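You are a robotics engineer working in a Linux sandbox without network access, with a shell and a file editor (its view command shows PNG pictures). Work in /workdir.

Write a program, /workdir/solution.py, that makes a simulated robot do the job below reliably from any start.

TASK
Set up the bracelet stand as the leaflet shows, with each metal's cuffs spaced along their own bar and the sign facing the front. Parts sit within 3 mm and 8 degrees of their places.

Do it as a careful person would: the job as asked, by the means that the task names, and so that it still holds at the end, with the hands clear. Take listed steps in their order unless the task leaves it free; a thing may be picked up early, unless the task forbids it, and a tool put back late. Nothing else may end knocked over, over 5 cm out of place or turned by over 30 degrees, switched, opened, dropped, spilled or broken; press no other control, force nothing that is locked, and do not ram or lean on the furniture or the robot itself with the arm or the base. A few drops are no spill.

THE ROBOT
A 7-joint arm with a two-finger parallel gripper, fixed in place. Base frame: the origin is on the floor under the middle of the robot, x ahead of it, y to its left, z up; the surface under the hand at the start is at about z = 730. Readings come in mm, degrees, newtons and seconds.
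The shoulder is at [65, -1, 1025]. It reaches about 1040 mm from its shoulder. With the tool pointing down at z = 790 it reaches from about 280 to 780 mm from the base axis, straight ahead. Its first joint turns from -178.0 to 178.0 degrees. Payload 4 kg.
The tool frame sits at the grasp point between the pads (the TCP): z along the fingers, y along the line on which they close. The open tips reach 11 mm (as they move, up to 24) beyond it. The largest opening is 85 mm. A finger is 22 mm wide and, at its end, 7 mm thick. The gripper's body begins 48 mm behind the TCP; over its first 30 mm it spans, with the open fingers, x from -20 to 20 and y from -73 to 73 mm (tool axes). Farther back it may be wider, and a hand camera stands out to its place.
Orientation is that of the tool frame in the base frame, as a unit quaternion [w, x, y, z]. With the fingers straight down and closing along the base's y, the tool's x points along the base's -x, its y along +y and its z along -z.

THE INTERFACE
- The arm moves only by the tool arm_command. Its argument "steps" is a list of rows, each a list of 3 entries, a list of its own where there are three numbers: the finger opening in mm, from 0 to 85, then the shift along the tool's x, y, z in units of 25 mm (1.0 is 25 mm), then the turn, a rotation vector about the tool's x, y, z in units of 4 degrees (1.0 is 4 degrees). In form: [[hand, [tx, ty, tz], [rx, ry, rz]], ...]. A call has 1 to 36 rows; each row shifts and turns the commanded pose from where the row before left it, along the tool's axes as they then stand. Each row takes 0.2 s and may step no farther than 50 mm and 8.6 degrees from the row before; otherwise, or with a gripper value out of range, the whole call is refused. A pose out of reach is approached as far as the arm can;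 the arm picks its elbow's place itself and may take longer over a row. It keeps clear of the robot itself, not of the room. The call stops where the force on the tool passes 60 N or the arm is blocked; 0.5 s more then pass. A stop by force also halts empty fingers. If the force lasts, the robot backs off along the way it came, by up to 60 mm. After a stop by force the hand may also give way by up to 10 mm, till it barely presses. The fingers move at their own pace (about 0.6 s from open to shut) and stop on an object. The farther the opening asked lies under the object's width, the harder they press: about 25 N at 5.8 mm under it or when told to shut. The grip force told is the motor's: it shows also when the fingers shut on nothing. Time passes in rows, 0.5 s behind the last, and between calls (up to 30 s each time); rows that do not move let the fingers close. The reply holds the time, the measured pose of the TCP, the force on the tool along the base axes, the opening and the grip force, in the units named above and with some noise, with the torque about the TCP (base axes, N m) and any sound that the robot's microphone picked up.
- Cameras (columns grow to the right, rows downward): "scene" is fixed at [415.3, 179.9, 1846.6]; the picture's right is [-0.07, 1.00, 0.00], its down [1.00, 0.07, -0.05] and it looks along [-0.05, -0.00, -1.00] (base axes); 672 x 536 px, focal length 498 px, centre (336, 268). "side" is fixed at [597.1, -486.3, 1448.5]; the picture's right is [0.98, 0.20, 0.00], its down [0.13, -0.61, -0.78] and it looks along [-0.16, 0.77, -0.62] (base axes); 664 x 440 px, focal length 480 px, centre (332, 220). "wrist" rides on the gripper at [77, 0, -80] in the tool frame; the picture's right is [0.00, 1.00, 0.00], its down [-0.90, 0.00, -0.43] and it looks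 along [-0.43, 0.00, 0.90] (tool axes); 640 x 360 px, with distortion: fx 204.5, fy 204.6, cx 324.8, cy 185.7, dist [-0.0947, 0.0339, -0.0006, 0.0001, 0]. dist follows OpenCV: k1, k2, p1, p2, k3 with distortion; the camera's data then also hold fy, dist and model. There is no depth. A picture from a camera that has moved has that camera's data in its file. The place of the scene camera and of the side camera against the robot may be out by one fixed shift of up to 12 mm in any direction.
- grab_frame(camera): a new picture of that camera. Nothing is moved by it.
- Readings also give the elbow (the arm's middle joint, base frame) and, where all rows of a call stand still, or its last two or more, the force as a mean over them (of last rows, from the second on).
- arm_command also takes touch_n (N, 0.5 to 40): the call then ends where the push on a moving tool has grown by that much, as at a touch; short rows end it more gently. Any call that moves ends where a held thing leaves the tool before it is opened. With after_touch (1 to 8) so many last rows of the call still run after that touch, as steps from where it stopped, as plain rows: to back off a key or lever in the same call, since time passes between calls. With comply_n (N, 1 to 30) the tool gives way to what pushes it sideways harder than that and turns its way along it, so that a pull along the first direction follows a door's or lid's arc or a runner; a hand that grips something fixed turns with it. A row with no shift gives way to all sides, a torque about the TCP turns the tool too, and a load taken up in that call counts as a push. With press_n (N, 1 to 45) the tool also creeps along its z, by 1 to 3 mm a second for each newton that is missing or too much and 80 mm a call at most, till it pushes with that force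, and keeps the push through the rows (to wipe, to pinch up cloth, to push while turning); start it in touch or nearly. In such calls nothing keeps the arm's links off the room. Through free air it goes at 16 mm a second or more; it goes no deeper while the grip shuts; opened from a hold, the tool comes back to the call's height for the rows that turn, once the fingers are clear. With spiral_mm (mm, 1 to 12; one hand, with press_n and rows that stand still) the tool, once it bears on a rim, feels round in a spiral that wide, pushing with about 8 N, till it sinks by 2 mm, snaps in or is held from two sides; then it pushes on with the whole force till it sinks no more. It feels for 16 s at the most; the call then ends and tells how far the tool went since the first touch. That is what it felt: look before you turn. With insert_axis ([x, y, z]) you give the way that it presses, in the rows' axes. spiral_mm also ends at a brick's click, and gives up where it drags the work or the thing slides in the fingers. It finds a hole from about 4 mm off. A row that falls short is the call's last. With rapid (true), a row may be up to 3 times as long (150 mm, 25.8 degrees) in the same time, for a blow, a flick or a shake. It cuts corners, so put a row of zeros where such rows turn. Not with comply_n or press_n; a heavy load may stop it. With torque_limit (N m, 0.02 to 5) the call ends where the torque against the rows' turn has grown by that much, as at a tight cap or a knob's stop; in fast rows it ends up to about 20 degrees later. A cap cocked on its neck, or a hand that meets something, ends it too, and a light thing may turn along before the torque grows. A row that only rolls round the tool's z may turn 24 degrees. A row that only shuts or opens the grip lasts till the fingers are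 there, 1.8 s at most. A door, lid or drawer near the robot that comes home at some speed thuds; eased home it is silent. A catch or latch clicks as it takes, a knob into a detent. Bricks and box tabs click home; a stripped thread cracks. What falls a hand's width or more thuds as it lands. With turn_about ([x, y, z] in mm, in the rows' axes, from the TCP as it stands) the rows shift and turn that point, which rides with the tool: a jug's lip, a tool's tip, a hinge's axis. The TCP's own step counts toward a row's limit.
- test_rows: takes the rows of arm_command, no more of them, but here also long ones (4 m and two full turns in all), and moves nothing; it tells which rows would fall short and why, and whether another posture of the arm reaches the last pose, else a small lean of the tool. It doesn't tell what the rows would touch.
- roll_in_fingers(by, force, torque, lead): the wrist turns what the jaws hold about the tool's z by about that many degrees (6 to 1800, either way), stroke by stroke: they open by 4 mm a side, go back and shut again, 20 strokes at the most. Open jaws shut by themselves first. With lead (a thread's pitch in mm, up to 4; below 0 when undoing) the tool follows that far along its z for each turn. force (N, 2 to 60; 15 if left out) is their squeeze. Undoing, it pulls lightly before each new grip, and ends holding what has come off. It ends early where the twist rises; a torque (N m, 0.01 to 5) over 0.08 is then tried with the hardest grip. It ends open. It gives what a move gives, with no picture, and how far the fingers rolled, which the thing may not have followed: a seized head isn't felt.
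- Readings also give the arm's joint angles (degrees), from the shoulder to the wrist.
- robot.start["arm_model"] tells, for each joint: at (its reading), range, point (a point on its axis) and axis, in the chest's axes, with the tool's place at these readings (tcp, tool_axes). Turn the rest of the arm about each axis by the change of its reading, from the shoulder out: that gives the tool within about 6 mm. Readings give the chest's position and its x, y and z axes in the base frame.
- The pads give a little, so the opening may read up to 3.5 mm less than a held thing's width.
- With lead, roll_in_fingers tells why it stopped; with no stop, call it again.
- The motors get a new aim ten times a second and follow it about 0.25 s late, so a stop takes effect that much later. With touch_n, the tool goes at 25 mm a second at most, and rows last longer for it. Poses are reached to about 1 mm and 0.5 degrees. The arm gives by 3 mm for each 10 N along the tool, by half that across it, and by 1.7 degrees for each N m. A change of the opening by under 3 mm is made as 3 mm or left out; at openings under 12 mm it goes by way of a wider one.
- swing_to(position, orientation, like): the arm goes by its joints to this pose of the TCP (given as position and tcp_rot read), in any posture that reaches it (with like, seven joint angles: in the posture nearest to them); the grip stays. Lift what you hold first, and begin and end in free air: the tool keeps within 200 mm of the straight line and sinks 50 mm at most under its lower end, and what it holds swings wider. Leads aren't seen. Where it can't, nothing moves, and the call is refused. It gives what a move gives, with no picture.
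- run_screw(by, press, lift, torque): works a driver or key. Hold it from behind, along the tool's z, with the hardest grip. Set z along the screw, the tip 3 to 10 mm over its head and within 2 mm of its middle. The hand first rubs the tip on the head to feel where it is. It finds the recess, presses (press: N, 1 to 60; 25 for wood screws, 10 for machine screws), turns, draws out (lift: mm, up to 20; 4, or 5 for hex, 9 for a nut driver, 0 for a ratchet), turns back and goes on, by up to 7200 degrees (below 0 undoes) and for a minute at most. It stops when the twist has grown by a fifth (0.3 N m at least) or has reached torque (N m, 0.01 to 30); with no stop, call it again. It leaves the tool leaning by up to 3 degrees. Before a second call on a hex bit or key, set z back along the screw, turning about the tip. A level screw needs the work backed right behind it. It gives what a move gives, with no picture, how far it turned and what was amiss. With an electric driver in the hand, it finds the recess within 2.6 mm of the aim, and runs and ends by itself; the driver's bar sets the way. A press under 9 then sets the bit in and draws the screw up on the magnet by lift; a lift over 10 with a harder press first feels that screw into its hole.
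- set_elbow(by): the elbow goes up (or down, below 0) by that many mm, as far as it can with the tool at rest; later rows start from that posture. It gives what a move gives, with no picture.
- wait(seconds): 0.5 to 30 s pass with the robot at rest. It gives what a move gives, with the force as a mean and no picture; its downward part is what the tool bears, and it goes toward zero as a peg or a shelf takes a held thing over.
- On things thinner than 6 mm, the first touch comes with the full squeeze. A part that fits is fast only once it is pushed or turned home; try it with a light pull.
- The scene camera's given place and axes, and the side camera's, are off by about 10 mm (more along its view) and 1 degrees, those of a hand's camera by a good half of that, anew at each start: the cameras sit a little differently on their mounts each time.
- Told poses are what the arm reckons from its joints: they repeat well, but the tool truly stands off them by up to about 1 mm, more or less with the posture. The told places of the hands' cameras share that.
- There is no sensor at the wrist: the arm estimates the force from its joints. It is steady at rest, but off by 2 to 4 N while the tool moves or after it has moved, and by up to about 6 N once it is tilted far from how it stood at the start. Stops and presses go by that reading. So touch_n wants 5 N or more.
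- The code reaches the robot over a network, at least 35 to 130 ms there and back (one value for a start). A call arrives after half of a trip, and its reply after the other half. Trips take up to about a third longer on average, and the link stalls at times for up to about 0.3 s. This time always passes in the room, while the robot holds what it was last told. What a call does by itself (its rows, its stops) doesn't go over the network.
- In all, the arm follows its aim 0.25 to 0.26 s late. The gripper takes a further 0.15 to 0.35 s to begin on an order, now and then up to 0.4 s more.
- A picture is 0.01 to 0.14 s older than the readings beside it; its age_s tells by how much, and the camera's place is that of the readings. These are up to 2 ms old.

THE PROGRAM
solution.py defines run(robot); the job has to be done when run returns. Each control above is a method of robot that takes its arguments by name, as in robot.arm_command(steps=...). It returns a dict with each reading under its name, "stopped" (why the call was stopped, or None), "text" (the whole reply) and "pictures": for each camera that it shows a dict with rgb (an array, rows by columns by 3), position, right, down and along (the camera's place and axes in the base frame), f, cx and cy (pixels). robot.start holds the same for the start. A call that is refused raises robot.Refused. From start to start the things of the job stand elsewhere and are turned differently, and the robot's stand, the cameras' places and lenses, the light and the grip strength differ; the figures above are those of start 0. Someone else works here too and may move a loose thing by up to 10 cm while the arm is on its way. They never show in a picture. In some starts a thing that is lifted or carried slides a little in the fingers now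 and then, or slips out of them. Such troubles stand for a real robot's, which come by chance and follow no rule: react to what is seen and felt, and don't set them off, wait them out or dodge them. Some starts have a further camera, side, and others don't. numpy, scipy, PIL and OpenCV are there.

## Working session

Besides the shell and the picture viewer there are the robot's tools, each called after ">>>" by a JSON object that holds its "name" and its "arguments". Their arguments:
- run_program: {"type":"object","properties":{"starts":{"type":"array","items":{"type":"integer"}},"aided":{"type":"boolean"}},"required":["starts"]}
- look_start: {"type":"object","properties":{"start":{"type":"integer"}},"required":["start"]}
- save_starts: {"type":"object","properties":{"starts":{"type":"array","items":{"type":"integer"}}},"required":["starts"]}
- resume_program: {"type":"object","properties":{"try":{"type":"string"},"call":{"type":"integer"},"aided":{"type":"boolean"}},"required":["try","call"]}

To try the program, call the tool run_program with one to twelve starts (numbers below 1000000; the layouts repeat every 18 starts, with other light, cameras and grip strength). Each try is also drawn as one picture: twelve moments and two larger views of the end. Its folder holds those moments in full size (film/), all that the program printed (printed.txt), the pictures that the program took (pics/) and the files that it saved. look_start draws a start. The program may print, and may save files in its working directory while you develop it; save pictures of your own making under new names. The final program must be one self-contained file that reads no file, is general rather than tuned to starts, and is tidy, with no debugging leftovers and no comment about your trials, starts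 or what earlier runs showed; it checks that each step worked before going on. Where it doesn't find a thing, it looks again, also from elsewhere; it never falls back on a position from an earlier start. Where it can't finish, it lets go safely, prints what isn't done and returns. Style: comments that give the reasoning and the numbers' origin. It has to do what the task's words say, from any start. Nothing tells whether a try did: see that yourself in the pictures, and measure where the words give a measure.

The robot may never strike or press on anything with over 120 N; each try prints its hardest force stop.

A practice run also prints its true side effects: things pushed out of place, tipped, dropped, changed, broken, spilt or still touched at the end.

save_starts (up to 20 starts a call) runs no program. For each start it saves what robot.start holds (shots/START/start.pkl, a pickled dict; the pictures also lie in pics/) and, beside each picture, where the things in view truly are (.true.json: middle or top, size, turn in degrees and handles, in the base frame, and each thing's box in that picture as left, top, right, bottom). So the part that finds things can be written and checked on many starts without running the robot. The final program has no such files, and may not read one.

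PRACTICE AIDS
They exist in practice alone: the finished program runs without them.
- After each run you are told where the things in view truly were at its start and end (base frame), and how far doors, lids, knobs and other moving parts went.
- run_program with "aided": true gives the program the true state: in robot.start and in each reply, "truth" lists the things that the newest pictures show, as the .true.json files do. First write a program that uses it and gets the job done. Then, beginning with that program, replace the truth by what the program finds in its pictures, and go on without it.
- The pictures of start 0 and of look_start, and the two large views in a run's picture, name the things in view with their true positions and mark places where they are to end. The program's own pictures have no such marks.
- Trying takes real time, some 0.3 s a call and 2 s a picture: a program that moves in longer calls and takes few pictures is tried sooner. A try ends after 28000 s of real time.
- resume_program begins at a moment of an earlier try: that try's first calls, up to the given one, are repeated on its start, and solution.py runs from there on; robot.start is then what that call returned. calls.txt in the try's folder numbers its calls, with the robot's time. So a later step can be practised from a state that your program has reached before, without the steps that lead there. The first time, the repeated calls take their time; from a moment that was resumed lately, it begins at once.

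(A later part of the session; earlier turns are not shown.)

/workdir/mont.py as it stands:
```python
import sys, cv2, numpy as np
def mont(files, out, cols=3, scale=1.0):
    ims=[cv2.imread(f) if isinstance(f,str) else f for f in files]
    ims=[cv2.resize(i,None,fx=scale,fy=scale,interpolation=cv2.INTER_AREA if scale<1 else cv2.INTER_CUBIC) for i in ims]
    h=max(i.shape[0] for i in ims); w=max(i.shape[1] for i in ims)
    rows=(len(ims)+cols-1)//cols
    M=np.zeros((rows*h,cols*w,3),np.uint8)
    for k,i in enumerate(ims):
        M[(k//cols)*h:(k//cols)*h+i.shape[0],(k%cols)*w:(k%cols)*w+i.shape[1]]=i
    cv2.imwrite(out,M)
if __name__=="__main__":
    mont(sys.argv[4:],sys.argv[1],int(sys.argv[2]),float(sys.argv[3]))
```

View /workdir/v/a.png

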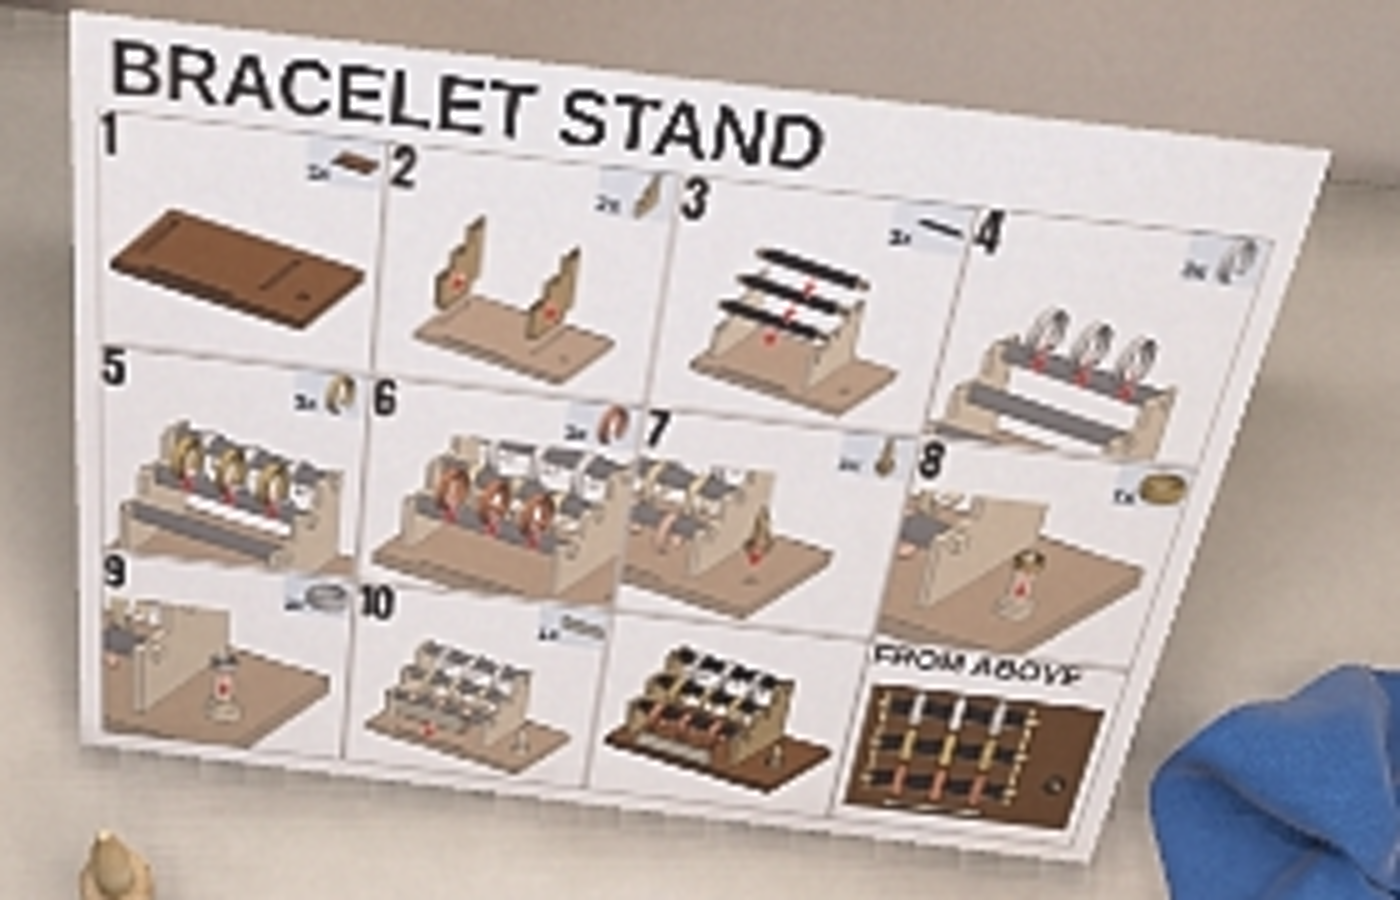

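View /workdir/v/b.png

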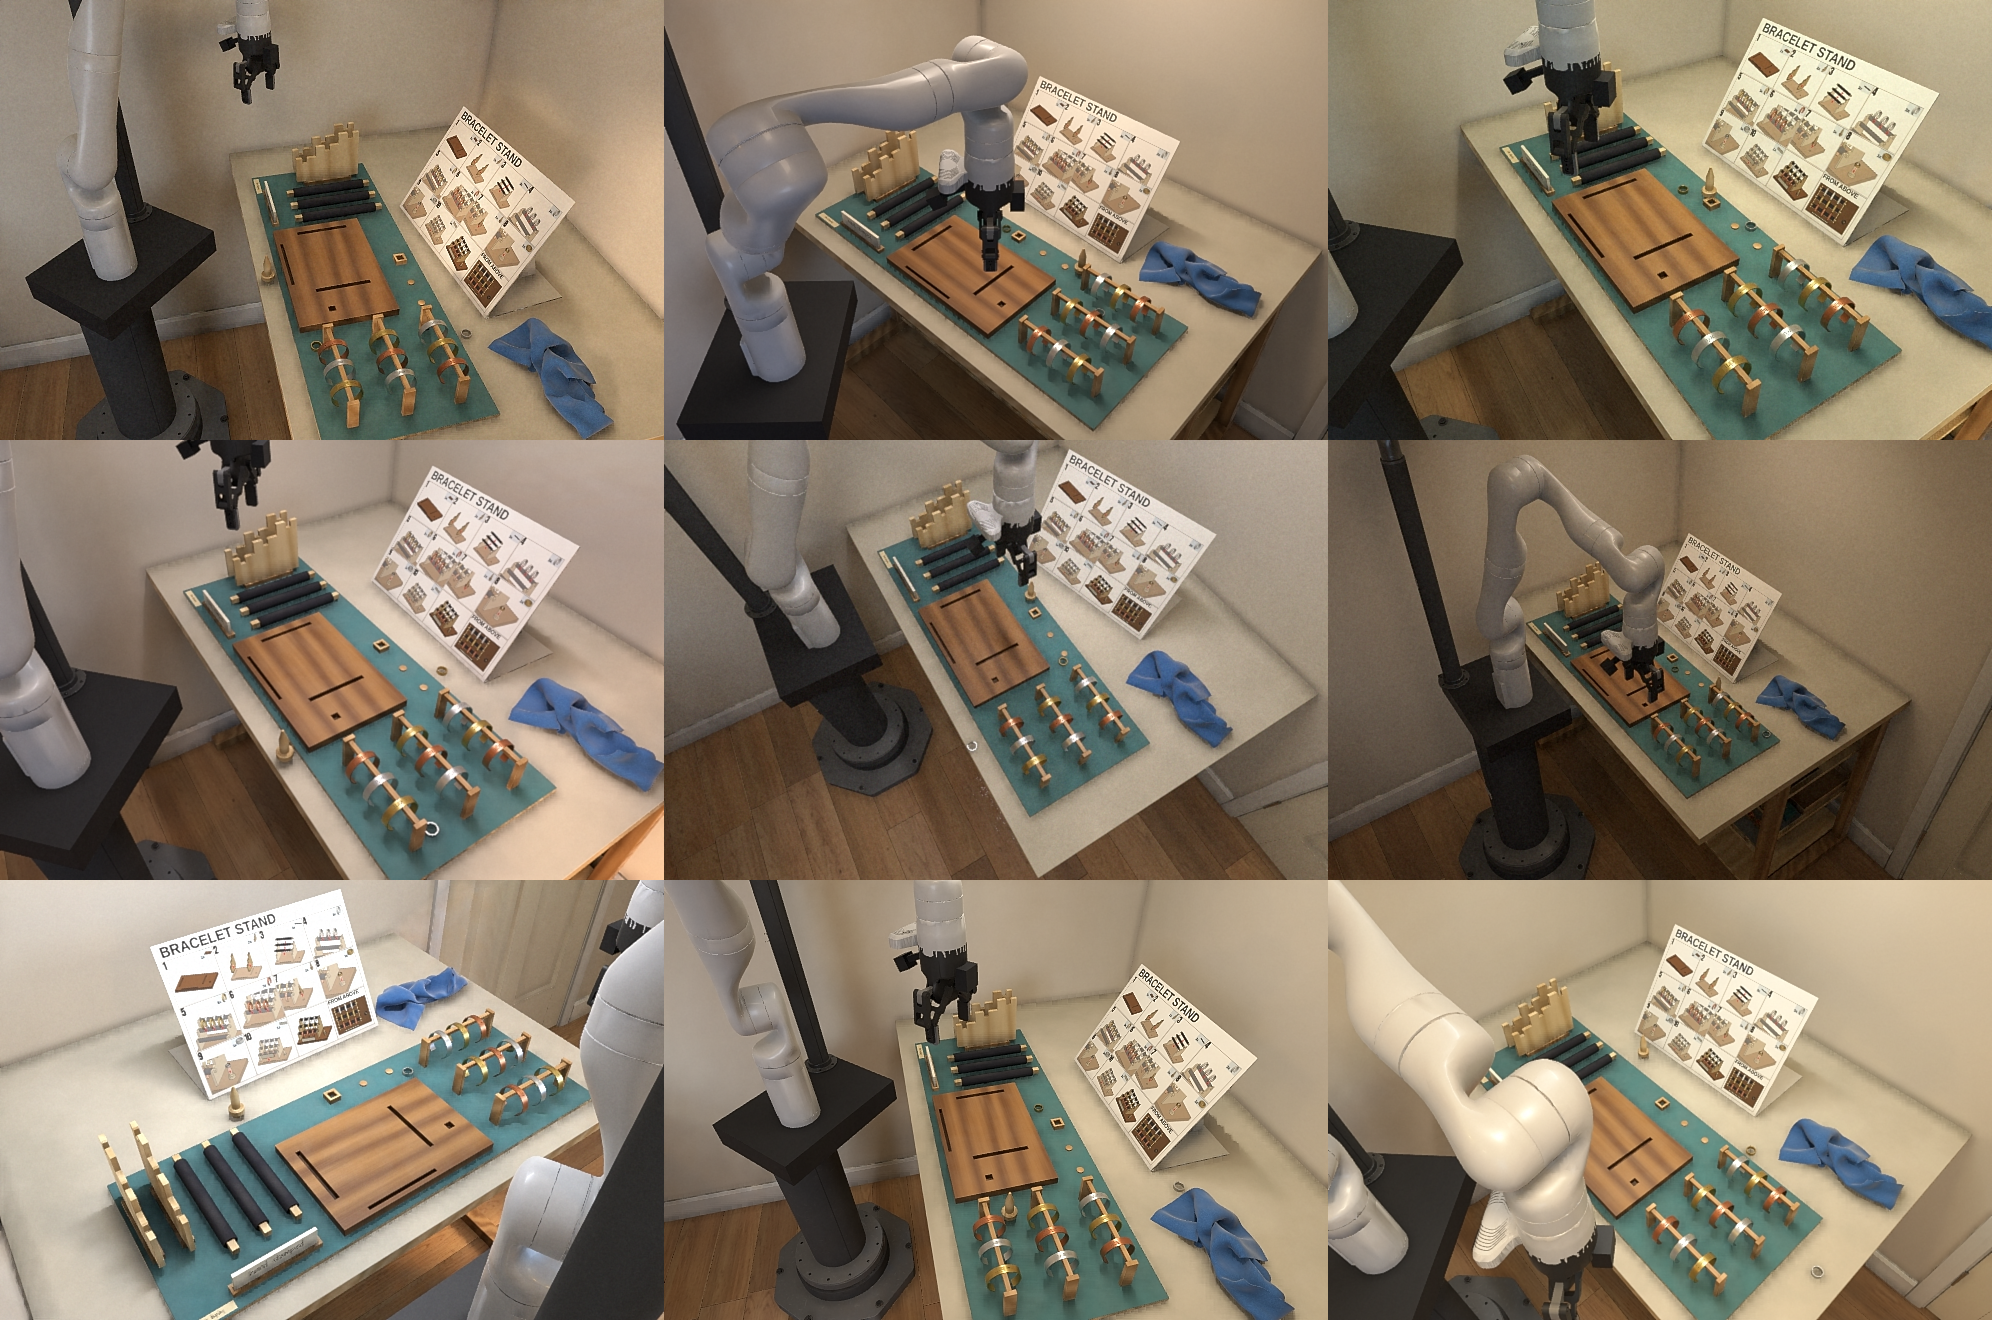

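>>> {"name": "look_start", "arguments": {"start": 7}}

```text
clock: 0.0
position: [240.0, -351.9, 1023.0]
tcp_rot: [0.0, 0.0, 1.0, 0.0]
ft_force: [0.0, 0.0, 0.0]
moment: [0.0, 0.0, 0.0]
gripper_width: 85.3
gripper_force: 0.1
joint angles: [-63.3, 13.5, -0.2, 95.4, 0.0, 71.1, -116.9]
elbow: [99.0, -90.1, 1434.0]
chest position: [-0.0, -0.0, 1024.9]
chest axes: [[1.0, 0.0004, 0.0], [-0.0004, 1.0, 0.0], [0.0, 0.0, 1.0]]
pictures: runs/002_start7/pics/000_scene.png, runs/002_start7/pics/000_wrist.png, runs/002_start7/pics/000_side.png
```

```bash
cd /workdir; cat > lib0.py <<'E'
import numpy as np, pickle, cv2, json
from scipy.spatial.transform import Rotation as Rot

def qmat(q): return Rot.from_quat([q[1],q[2],q[3],q[0]]).as_matrix()
def matq(R):
    q=Rot.from_matrix(R).as_quat(); return [float(q[3]),float(q[0]),float(q[1]),float(q[2])]
class Arm:
    def __init__(s,robot):
        s.r=robot; s.last=robot.start; s.p=np.array(robot.start['position'],float); s.R=qmat(robot.start['tcp_rot']); s.g=85.; s.log=[]
    def rows(s,p,R,g,step=40,ang=7):
        rv=Rot.from_matrix(s.R.T@R).as_rotvec()
        n=int(max(1,np.ceil(np.linalg.norm(p-s.p)/step),np.ceil(np.degrees(np.linalg.norm(rv))/ang)))
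        out=[];Rc=s.R.copy()
        for i in range(n):
            d=Rc.T@((p-s.p)/n)
            out.append([float(g),(d/25).tolist(),(np.degrees(rv)/n/4).tolist()])
            Rc=Rc@Rot.from_rotvec(rv/n).as_matrix()
        return out
    def go(s,p,R=None,g=None,step=40,**k):
        p=np.array(p,float); R=s.R if R is None else R; g=s.g if g is None else g
        rows=s.rows(p,R,g,step)
        for i in range(0,len(rows),36):
            s.last=s.r.arm_command(steps=rows[i:i+36],**k)
            if s.last['stopped']: break
        s.g=g
        pm=np.array(s.last['position']); Rm=qmat(s.last['tcp_rot'])
        print('go',np.round(p,1),'err',np.round(pm-p,2),np.round(np.degrees(Rot.from_matrix(Rm@R.T).as_rotvec()),2),s.last['stopped'],s.last['ft_force'],s.last['gripper_width'],s.last['joint angles'],list(s.last.get('pictures',{})),s.last['clock'])
        s.p,s.R=pm,Rm
        return s.last
    def snap(s,name,cam='wrist'):
        r=s.r.grab_frame(camera=cam)
        pickle.dump(r,open(name+'.pkl','wb'))
        cv2.imwrite(name+'.png',r['pictures'][cam]['rgb'][...,::-1])
        return r
def tool(yaw,tilt=0):
    # camera side (tool x) points along yaw; tilt>0 swings the fingers towards the camera side
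    a=np.radians(yaw); x=np.array([np.cos(a),np.sin(a),0]); z=np.array([0,0,-1.]); 
    R=np.column_stack([x,np.cross(z,x),z])
    return R@Rot.from_euler('y',tilt,degrees=True).as_matrix()
E
cat > exp1.py <<'E'
def run(robot):
    A=Arm(robot)
    print(robot.start.get('truth'))
    # start 7: mat u = -y, v = +x ; origin middle bar
    def W(u,v,z): return np.array([481+v,179-u,z])
    A.go(W(300,-50,1020),tool(180))
    print(A.last['text']); print(A.last.keys())
    k=0
    for u in (500,250,0,-130):
        A.go(W(u,-30,950),tool(180)); r=A.snap(f'o{k}'); k+=1
    print(r['text'],r.keys())
    A.go(W(240,0,1000),tool(180))
    A.snap('scene0','scene')
    for u in (150,260,370):
      for (v,z) in ((170,870),(220,940)):
        A.go(W(u,v,z),tool(180,-15)); A.snap(f'l{k}'); k+=1
E
cat lib0.py exp1.py > solution.py
```

```text
(no output)
```

```bash
cd /workdir; python3 - <<'E'
import pickle,numpy as np
s=pickle.load(open('shots/7/start.pkl','rb'))['pictures']
def ray(p,u,v): 
    d=p['along']+p['right']*(u-p['cx'])/p['f']+p['down']*(v-p['cy'])/p['f']; return p['position'],d/np.linalg.norm(d)
for a,b in zip([(285,2),(536,30),(487,172),(286,148)],[(151,65),(342,10),(377,146),(212,219)]):
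    A=np.zeros((3,3));B=np.zeros(3)
    for o,d in (ray(s['scene'],*a),ray(s['side'],*b)):
        M=np.eye(3)-np.outer(d,d);A+=M;B+=M@o
    p=np.linalg.solve(A,B); print(p, 179-p[1],p[0]-481)
E
```

```text
[ 829.99596555  114.10653409 1008.02072224] 64.89346590647317 348.9959655518769
[ 847.96332178 -298.57766733  999.09925621] 477.57766732706204 366.9633217837612
[ 704.54896891 -302.64945242  738.88261873] 481.64945242388114 223.5489689071718
[683.28261094 109.28732432 753.4754884 ] 69.7126756777999 202.28261094252377
```

View /workdir/runs/002_start7/pics/000_side.png

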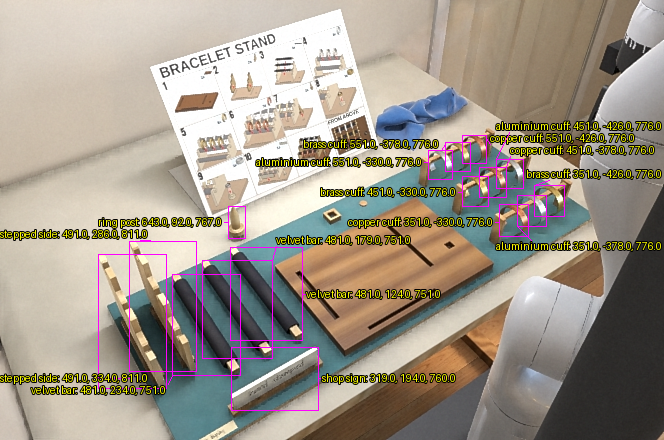

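```bash
cd /workdir; cat > exp1.py <<'E'
def run(robot):
    A=Arm(robot)
    print(robot.start.get('truth'))
    def W(u,v,z): return np.array([481+v,179-u,z])
    A.go(W(500,-50,1020),tool(180))
    print(A.last['text']); print(A.last.keys())
    k=0
    for u in (550,400,250,100,-50):
        A.go(W(u,-30,930 if u>0 else 960),tool(180)); r=A.snap(f'o{k}'); k+=1
    print(r['text'],r.keys())
    A.go(W(240,0,1000),tool(180))
    R=tool(180,-35)
    k=0
    for s_,us in ((215,(160,270,380)),(130,(380,270,160)),(55,(160,270,380,430))):
      for u in us:
        v=212+0.49*s_-0.87*150; z=742+0.87*s_+0.49*150
        A.go(W(u,v,z)-R@np.array([77,0,-80]),R); A.snap(f'l{k}'); k+=1
    A.go(W(240,0,1000),tool(180))
E
cat lib0.py exp1.py > solution.py
```

```text
(no output)
```

>>> {"name": "run_program", "arguments": {"starts": [7], "aided": true}}

```text
start 7: the program ran to its end; ended at 32 s after 33 calls; force stops 0; side effects: none; picture: runs/003_start7/film.png
truly, at the start (base frame, mm): stepped side middle [491.0, 334.0, 811.0], turned -90.0 degrees; stepped side middle [491.0, 286.0, 811.0], turned -90.0 degrees; velvet bar middle [481.0, 234.0, 751.0], turned 0.0 degrees; velvet bar middle [481.0, 179.0, 751.0], turned 0.0 degrees; velvet bar middle [481.0, 124.0, 751.0], turned 0.0 degrees; copper cuff middle [451.0, -378.0, 776.0], turned -90.0 degrees; copper cuff middle [351.0, -330.0, 776.0], turned -90.0 degrees; copper cuff middle [551.0, -426.0, 776.0], turned -90.0 degrees; brass cuff middle [351.0, -426.0, 776.0], turned -90.0 degrees; brass cuff middle [451.0, -330.0, 776.0], turned -90.0 degrees; brass cuff middle [551.0, -378.0, 776.0], turned -90.0 degrees; aluminium cuff middle [551.0, -330.0, 776.0], turned -90.0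 degrees; aluminium cuff middle [451.0, -426.0, 776.0], turned -90.0 degrees; aluminium cuff middle [351.0, -378.0, 776.0], turned -90.0 degrees; shop sign middle [319.0, 194.0, 760.0], turned -90.0 degrees; ring post middle [643.0, 92.0, 767.0], turned -41.0 degrees
truly, at the end (base frame, mm): stepped side middle [491.0, 334.0, 811.0], turned -90.0 degrees; stepped side middle [491.0, 286.0, 811.0], turned -90.0 degrees; velvet bar middle [481.0, 234.0, 751.0], turned 0.0 degrees; velvet bar middle [481.0, 179.0, 751.0], turned 0.0 degrees; velvet bar middle [481.0, 124.0, 751.0], turned 0.0 degrees; copper cuff middle [451.0, -378.0, 776.0], turned -90.0 degrees; copper cuff middle [351.0, -330.0, 776.0], turned -90.0 degrees; copper cuff middle [551.0, -426.0, 776.0], turned -90.0 degrees; brass cuff middle [351.0, -426.0, 776.0], turned -90.0 degrees; brass cuff middle [451.0, -330.0, 776.0], turned -90.0 degrees; brass cuff middle [551.0, -378.0, 776.0], turned -90.0 degrees; aluminium cuff middle [551.0, -330.0, 776.0], turned -90.0 degrees; aluminium cuff middle [451.0, -426.0, 776.0], turned -90.0 degrees; aluminium cuff middle [351.0, -378.0, 776.0], turned -90.0 degrees; shop sign middle [319.0, 194.0, 760.0], turned -90.0 degrees; ring post middle [643.0, 92.0, 767.0], turned -41.0 degrees
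 0. 0.] None [-2.4, -0.5, 2.0] 85.3 [-44.9, 36.5, -2.5, 76.6, 1.6, 67.0, -137.7] [] 4.2
go [ 451. -221.  930.] err [-0.3 -1.3 -1.1] [0. 0. 0.] None [-2.0, -0.9, 1.5] 85.3 [-33.8, 25.9, -5.8, 95.9, 3.0, 58.3, -152.9] [] 6.4
go [451. -71. 930.] err [0.2 0.7 0.3] [-0.23  0.    0.  ] None [-1.3, -1.7, -0.4] 85.3 [-17.1, 20.0, -9.1, 105.5, 4.0, 54.8, -173.7] [] 7.9
go [451.  79. 930.] err [ 0.4 -0.3  1.3] [-0.11  0.    0.  ] None [-2.0, -0.5, 1.6] 85.3 [37.7, 21.7, 35.5, 106.2, -14.7, 56.7, -176.0] [] 9.5
go [451. 229. 960.] err [-0.3 -0.2  0.3] [ 0.11 -0.11 -0.11] None [-1.3, -0.6, 1.3] 85.3 [72.4, 37.5, 70.5, 94.1, -36.5, 74.9, -175.7] [] 11.1
taken dict_keys(['stopped', 'text', 'taken', 'truth', 'pictures'])
go [ 481.  -61. 1000.] err [ 0.8  0.9 -1.7] [ 0.23 -0.11 -0.11] None [-3.2, -1.3, 0.1] 85.3 [38.8, 32.7, 75.4, 94.7, -32.5, 78.3, -138.6] [] 14.1
go [776.8  19.  981.2] err [-0.31  0.2  -0.28] [0.   0.56 0.  ] None [-3.2, -0.6, 1.1] 85.3 [33.1, 48.4, 63.2, 77.8, -64.1, 50.3, -141.0] [] 16.3
go [776.8 -91.  981.2] err [ 0.09  0.3  -0.28] [ 0.29 -0.53  0.21] None [-0.4, -0.3, 0.8] 85.3 [19.9, 47.5, 59.5, 77.3, -68.8, 52.5, -127.9] [] 17.7
go [ 776.8 -201.   981.2] err [0.99 1.8  1.42] [-0.14  0.2   0.07] None [-0.6, -1.9, 1.1] 85.3 [5.3, 49.8, 56.0, 68.9, -69.0, 58.3, -122.8] [] 19.7
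go [ 735.2 -201.   907.2] err [-0.66 -2.6  -2.53] [-0.14  0.2   0.07] None [-1.0, 0.2, 2.2] 85.3 [5.4, 49.9, 51.7, 84.5, -78.0, 49.6, -106.0] [] 21.7
go [735.2 -91.  907.2] err [-0.16  0.4   1.57] [-0.18 -0.28 -0.18] None [-1.1, -2.8, -0.9] 85.3 [20.3, 46.7, 53.3, 92.0, -77.9, 41.8, -112.5] [] 22.9
go [735.2  19.  907.2] err [-0.26 -0.2  -0.33] [ 0.21 -0.17 -0.29] None [-1.7, -0.5, -0.8] 85.3 [34.0, 47.1, 55.4, 93.7, -75.1, 36.9, -124.8] [] 24.5
go [698.4  19.  842. ] err [ 0.29 -0.5   0.72] [0.22 0.31 0.43] None [-2.5, -2.2, 1.4] 85.3 [32.3, 48.4, 48.7, 103.7, -92.5, 30.5, -104.7] [] 25.6
go [698.4 -91.  842. ] err [-0.41 -0.5  -0.38] [-0.11 -0.02 -0.03] None [-2.7, -0.6, 0.7] 85.3 [19.2, 49.5, 49.3, 102.4, -94.6, 38.0, -93.4] [] 27.0
go [ 698.4 -201.   842. ] err [-0.31  1.    0.02] [-0.18 -0.02 -0.18] None [-2.2, -0.1, -0.4] 85.3 [5.6, 52.5, 49.9, 95.4, -91.4, 46.4, -89.5] [] 28.2
go [ 698.4 -251.   842. ] err [-0.41 -0.2   0.42] [-0.18 -0.02 -0.18] None [-0.8, -1.9, -0.5] 85.3 [-1.1, 54.2, 49.4, 90.4, -89.3, 49.8, -89.3] [] 29.4
go [ 481.  -61. 1000.] err [-1.1 -1.2  0.9] [ 0.23 -0.11  0.11] None [-0.3, -1.5, 0.8] 85.3 [39.9, 34.6, 79.7, 94.8, -34.8, 80.3, -135.5] [] 31.9
```

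```bash
cd /workdir; ls runs/003_start7 runs/003_start7/*/ | head -80; head -c 5000 runs/003_start7/printed.txt | tail -c 2400; cat runs/003_start7/calls.txt | head -5; d=runs/003_start7; python3 mont.py v/a.png 2 1.6 $d/l{0,2,5,3}.png;  python3 mont.py v/b.png 2 1.6 $d/l{6,7,8,9}.png
```

```text
runs/003_start7:
calls.txt
film
film.png
l0.pkl
l0.png
l1.pkl
l1.png
l2.pkl
l2.png
l3.pkl
l3.png
l4.pkl
l4.png
l5.pkl
l5.png
l6.pkl
l6.png
l7.pkl
l7.png
l8.pkl
l8.png
l9.pkl
l9.png
o0.pkl
o0.png
o1.pkl
o1.png
o2.pkl
o2.png
o3.pkl
o3.png
o4.pkl
o4.png
pics
printed.txt
solution.py

runs/003_start7/film/:
00_0s.png
01_6s.png
02_6s.png
03_14s.png
04_14s.png
05_20s.png
06_20s.png
07_26s.png
08_26s.png
09_32s.png
10_32s.png
11_32s.png

runs/003_start7/pics/:
000_scene.json
000_scene.png
000_side.json
000_side.png
000_wrist.json
000_wrist.png
003_wrist.json
003_wrist.png
006_wrist.json
006_wrist.png
008_wrist.json
008_wrist.png
010_wrist.json
010_wrist.png
012_wrist.json
012_wrist.png
016_wrist.json
016_wrist.png
018_wrist.json
018_wrist.png
021_wrist.json
021_wrist.png
023_wrist.json
023_wrist.png
025_wrist.json
025_wrist.png
027_wrist.json
4.5, 77.3, 2.0, 76.5, -140.5]
elbow: [190.2, -133.0, 1401.9]
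joints allow a turn about the tool's z of: [40.0, -360.0]
chest position: [-0.0, -0.0, 1024.9]
chest axes: [[1.0, 0.0, 0.0], [0.0, 1.0, 0.0], [0.0, 0.0, 1.0]]
dict_keys(['stopped', 'text', 'clock', 'position', 'tcp_rot', 'ft_force', 'moment', 'gripper_width', 'gripper_force', 'joint angles', 'elbow', "joints allow a turn about the tool's z of", 'chest position', 'chest axes', 'truth', 'pictures'])
go [ 451. -371.  930.] err [1.1 1.1 0.7] [0. 0. 0.] None [-2.4, -0.5, 2.0] 85.3 [-44.9, 36.5, -2.5, 76.6, 1.6, 67.0, -137.7] [] 4.2
go [ 451. -221.  930.] err [-0.3 -1.3 -1.1] [0. 0. 0.] None [-2.0, -0.9, 1.5] 85.3 [-33.8, 25.9, -5.8, 95.9, 3.0, 58.3, -152.9] [] 6.4
go [451. -71. 930.] err [0.2 0.7 0.3] [-0.23  0.    0.  ] None [-1.3, -1.7, -0.4] 85.3 [-17.1, 20.0, -9.1, 105.5, 4.0, 54.8, -173.7] [] 7.9
go [451.  79. 930.] err [ 0.4 -0.3  1.3] [-0.11  0.    0.  ] None [-2.0, -0.5, 1.6] 85.3 [37.7, 21.7, 35.5, 106.2, -14.7, 56.7, -176.0] [] 9.5
go [451. 229. 960.] err [-0.3 -0.2  0.3] [ 0.11 -0.11 -0.11] None [-1.3, -0.6, 1.3] 85.3 [72.4, 37.5, 70.5, 94.1, -36.5, 74.9, -175.7] [] 11.1
taken dict_keys(['stopped', 'text', 'taken', 'truth', 'pictures'])
go [ 481.  -61. 1000.] err [ 0.8  0.9 -1.7] [ 0.23 -0.11 -0.11] None [-3.2, -1.3, 0.1] 85.3 [38.8, 32.7, 75.4, 94.7, -32.5, 78.3, -138.6] [] 14.1
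go [776.8  19.  981.2] err [-0.31  0.2  -0.28] [0.   0.56 0.  ] None [-3.2, -0.6, 1.1] 85.3 [33.1, 48.4, 63.2, 77.8, -64.1, 50.3, -141.0] [] 16.3
go [776.8 -91.  981.2] err [ 0.09  0.3  -0.28] [ 0.29 -0.53  0.21] None [-0.4, -0.3, 0.8] 85.3 [19.9, 47.5, 59.5, 77.3, -68.8, 52.5, -127.9] [] 17.7
go [ 776.8 -201.   981.2] err [0.99 1.8  1.42] [-0.14  0.2   0.07] None [-0.6, -1.9, 1.1] 85.3 [5.3, 49.8, 56.0, 68.9, -69.0, 58.3, -122.8] [] 19.7
go [ 735.2 -201.   907.2] err [-0.66 -2.6  -2.53] [-0.14  0.2   0.07] None [-1.0, 0.2, 2.2] 85.3 [5.4, 49.9, 51.7, 84.5, -78.0, 49.6, -106.0] [] 21.7
go [735.2 -91.  907.2] err [-0.16  0.4   1.57] [-0.18 -0.28 -0.18] None [-1.1, -2.8, -0.9] 85.3 [20.3, 46.7, 53.3, 92.0, -77.9, 41.8, -112.5] [] 22.9
go [735.2  19.  907.2] err [-0.26 -0.2  -0.33] [ 0.21 -0.17 -0.29] None [-1.7, -0.5, -0.8] 85.3 [34.0, 47.1, 55.4, 93.7, -75.1, 36.9, -124.8] [] 24.5
go [698.4  19.  842. ] err [ 0.29 -0.5   0.72] [0.22 0.31 0.43] None [-2.5, -2.2, 1.4] 85.3 [32.3, 48.4, 48.7, 103.7, -92.5, 30.5, -104.7] 1 2.3 s arm_command
2 4.2 s arm_command
3 4.3 s grab_frame
4 6.4 s arm_command
5 6.5 s grab_frame
```

View /workdir/v/a.png

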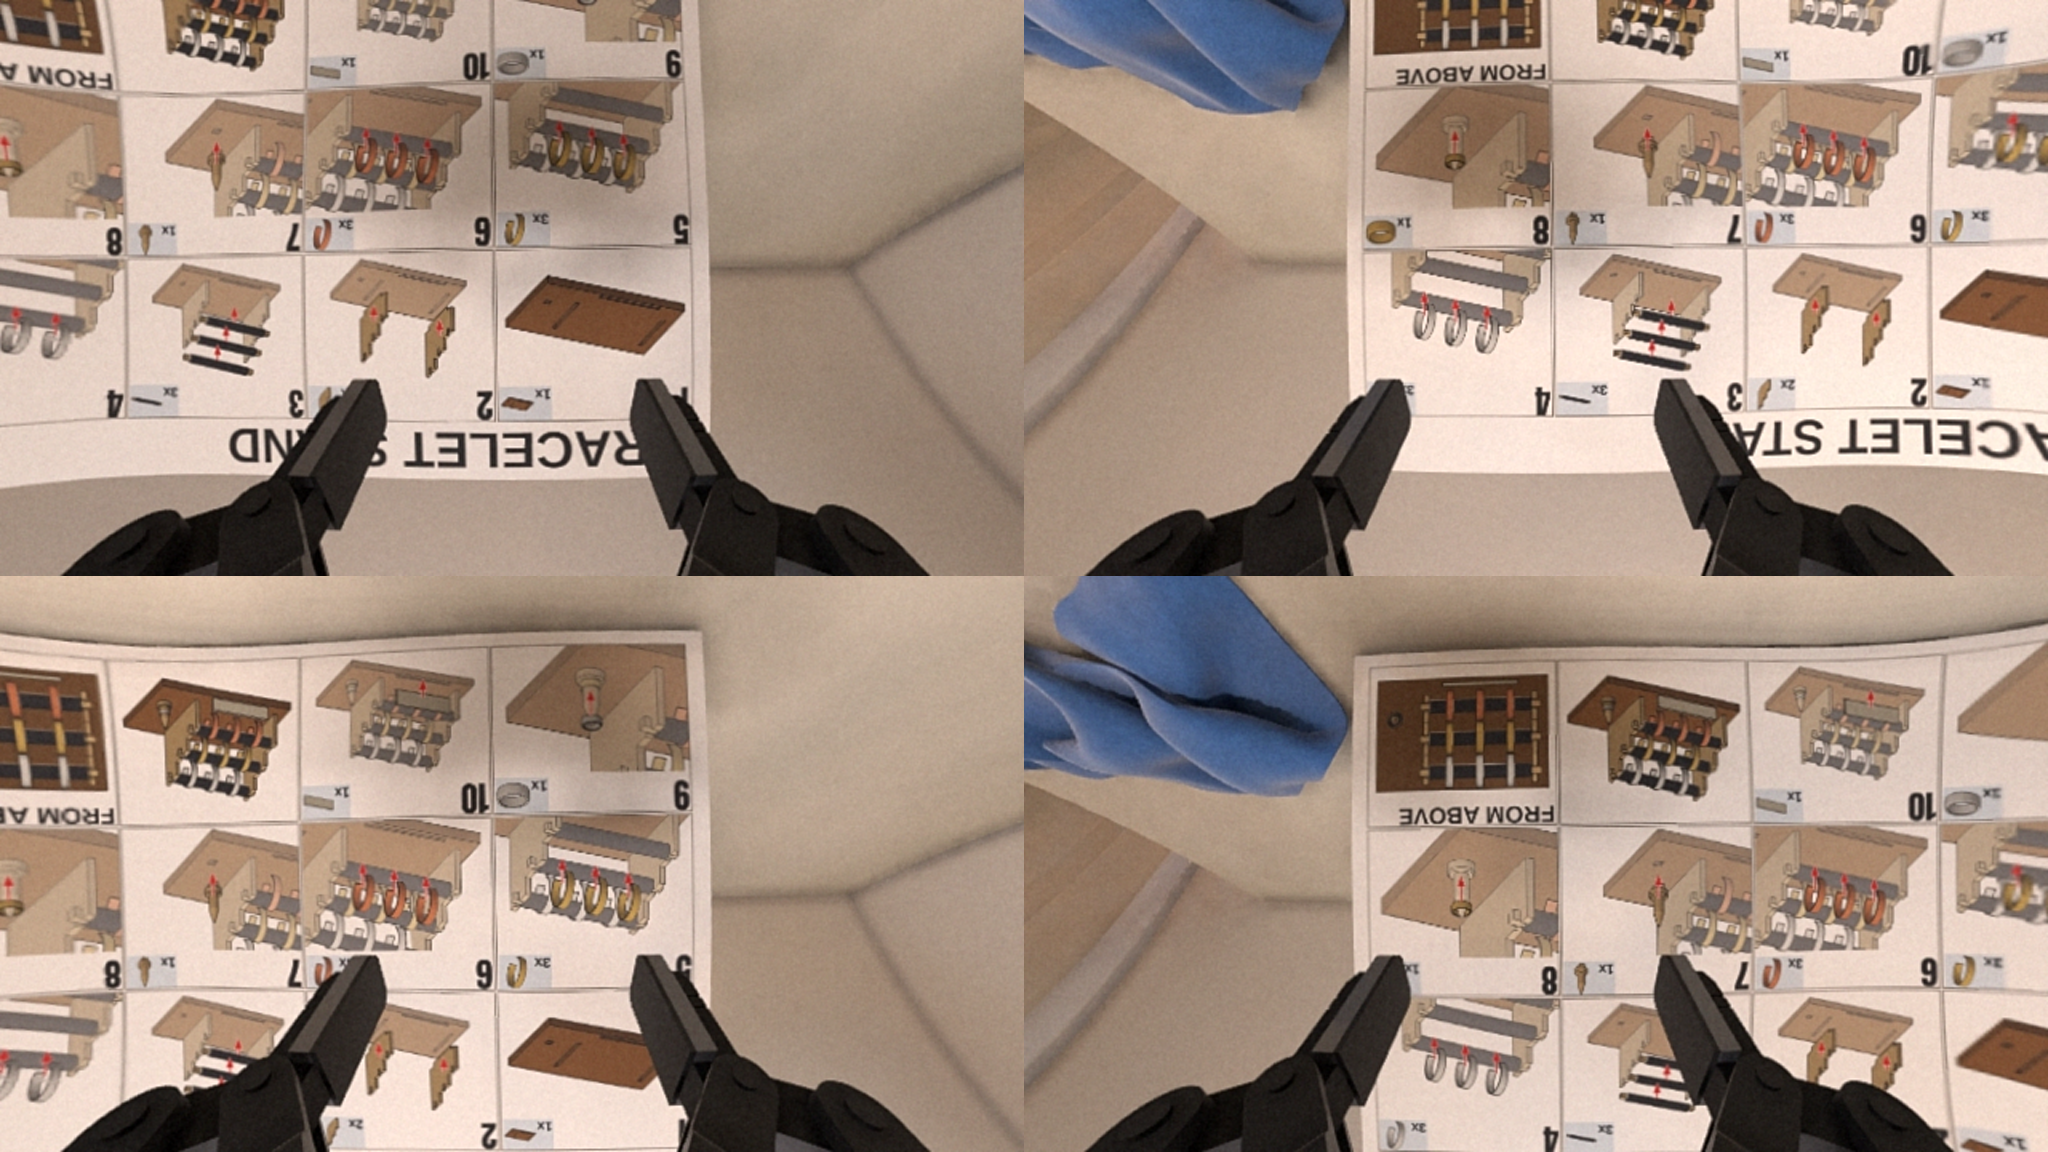

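View /workdir/v/b.png

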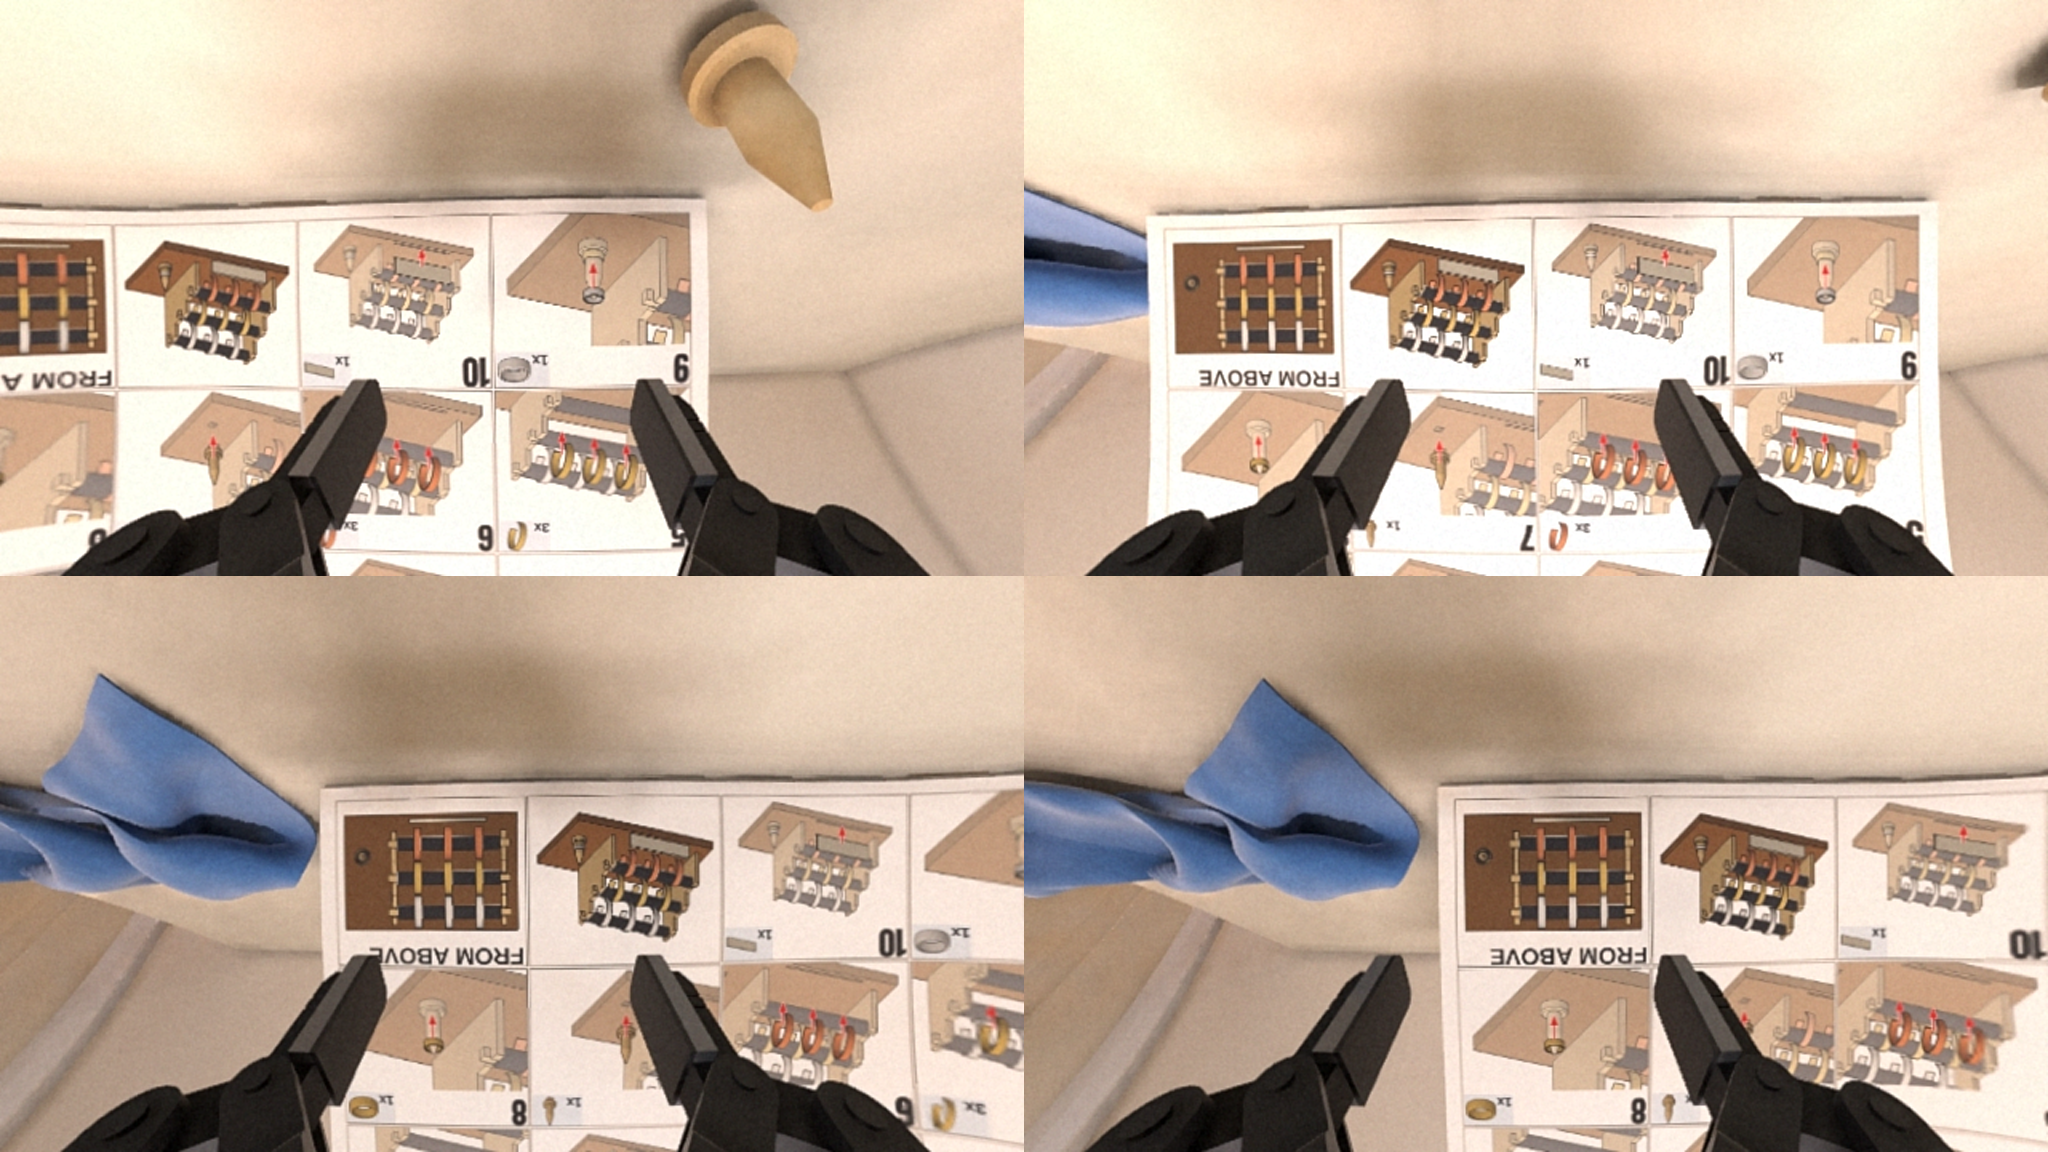

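```bash
cd /workdir; d=runs/003_start7; python3 - <<'E'
import cv2,numpy as np
from mont import mont
d='runs/003_start7/'
mont([cv2.imread(d+f'o{k}.png')[::-1,::-1].copy() for k in (4,3,2,0)],'v/a.png',2,1.6)
im=cv2.imread(d+'l8.png')[120:250,200:460][::-1,::-1]
im2=cv2.imread(d+'l0.png')[150:270,70:330][::-1,::-1]
mont([im.copy(),im2.copy()],'v/b.png',1,5)
E
```

```text
(no output)
```

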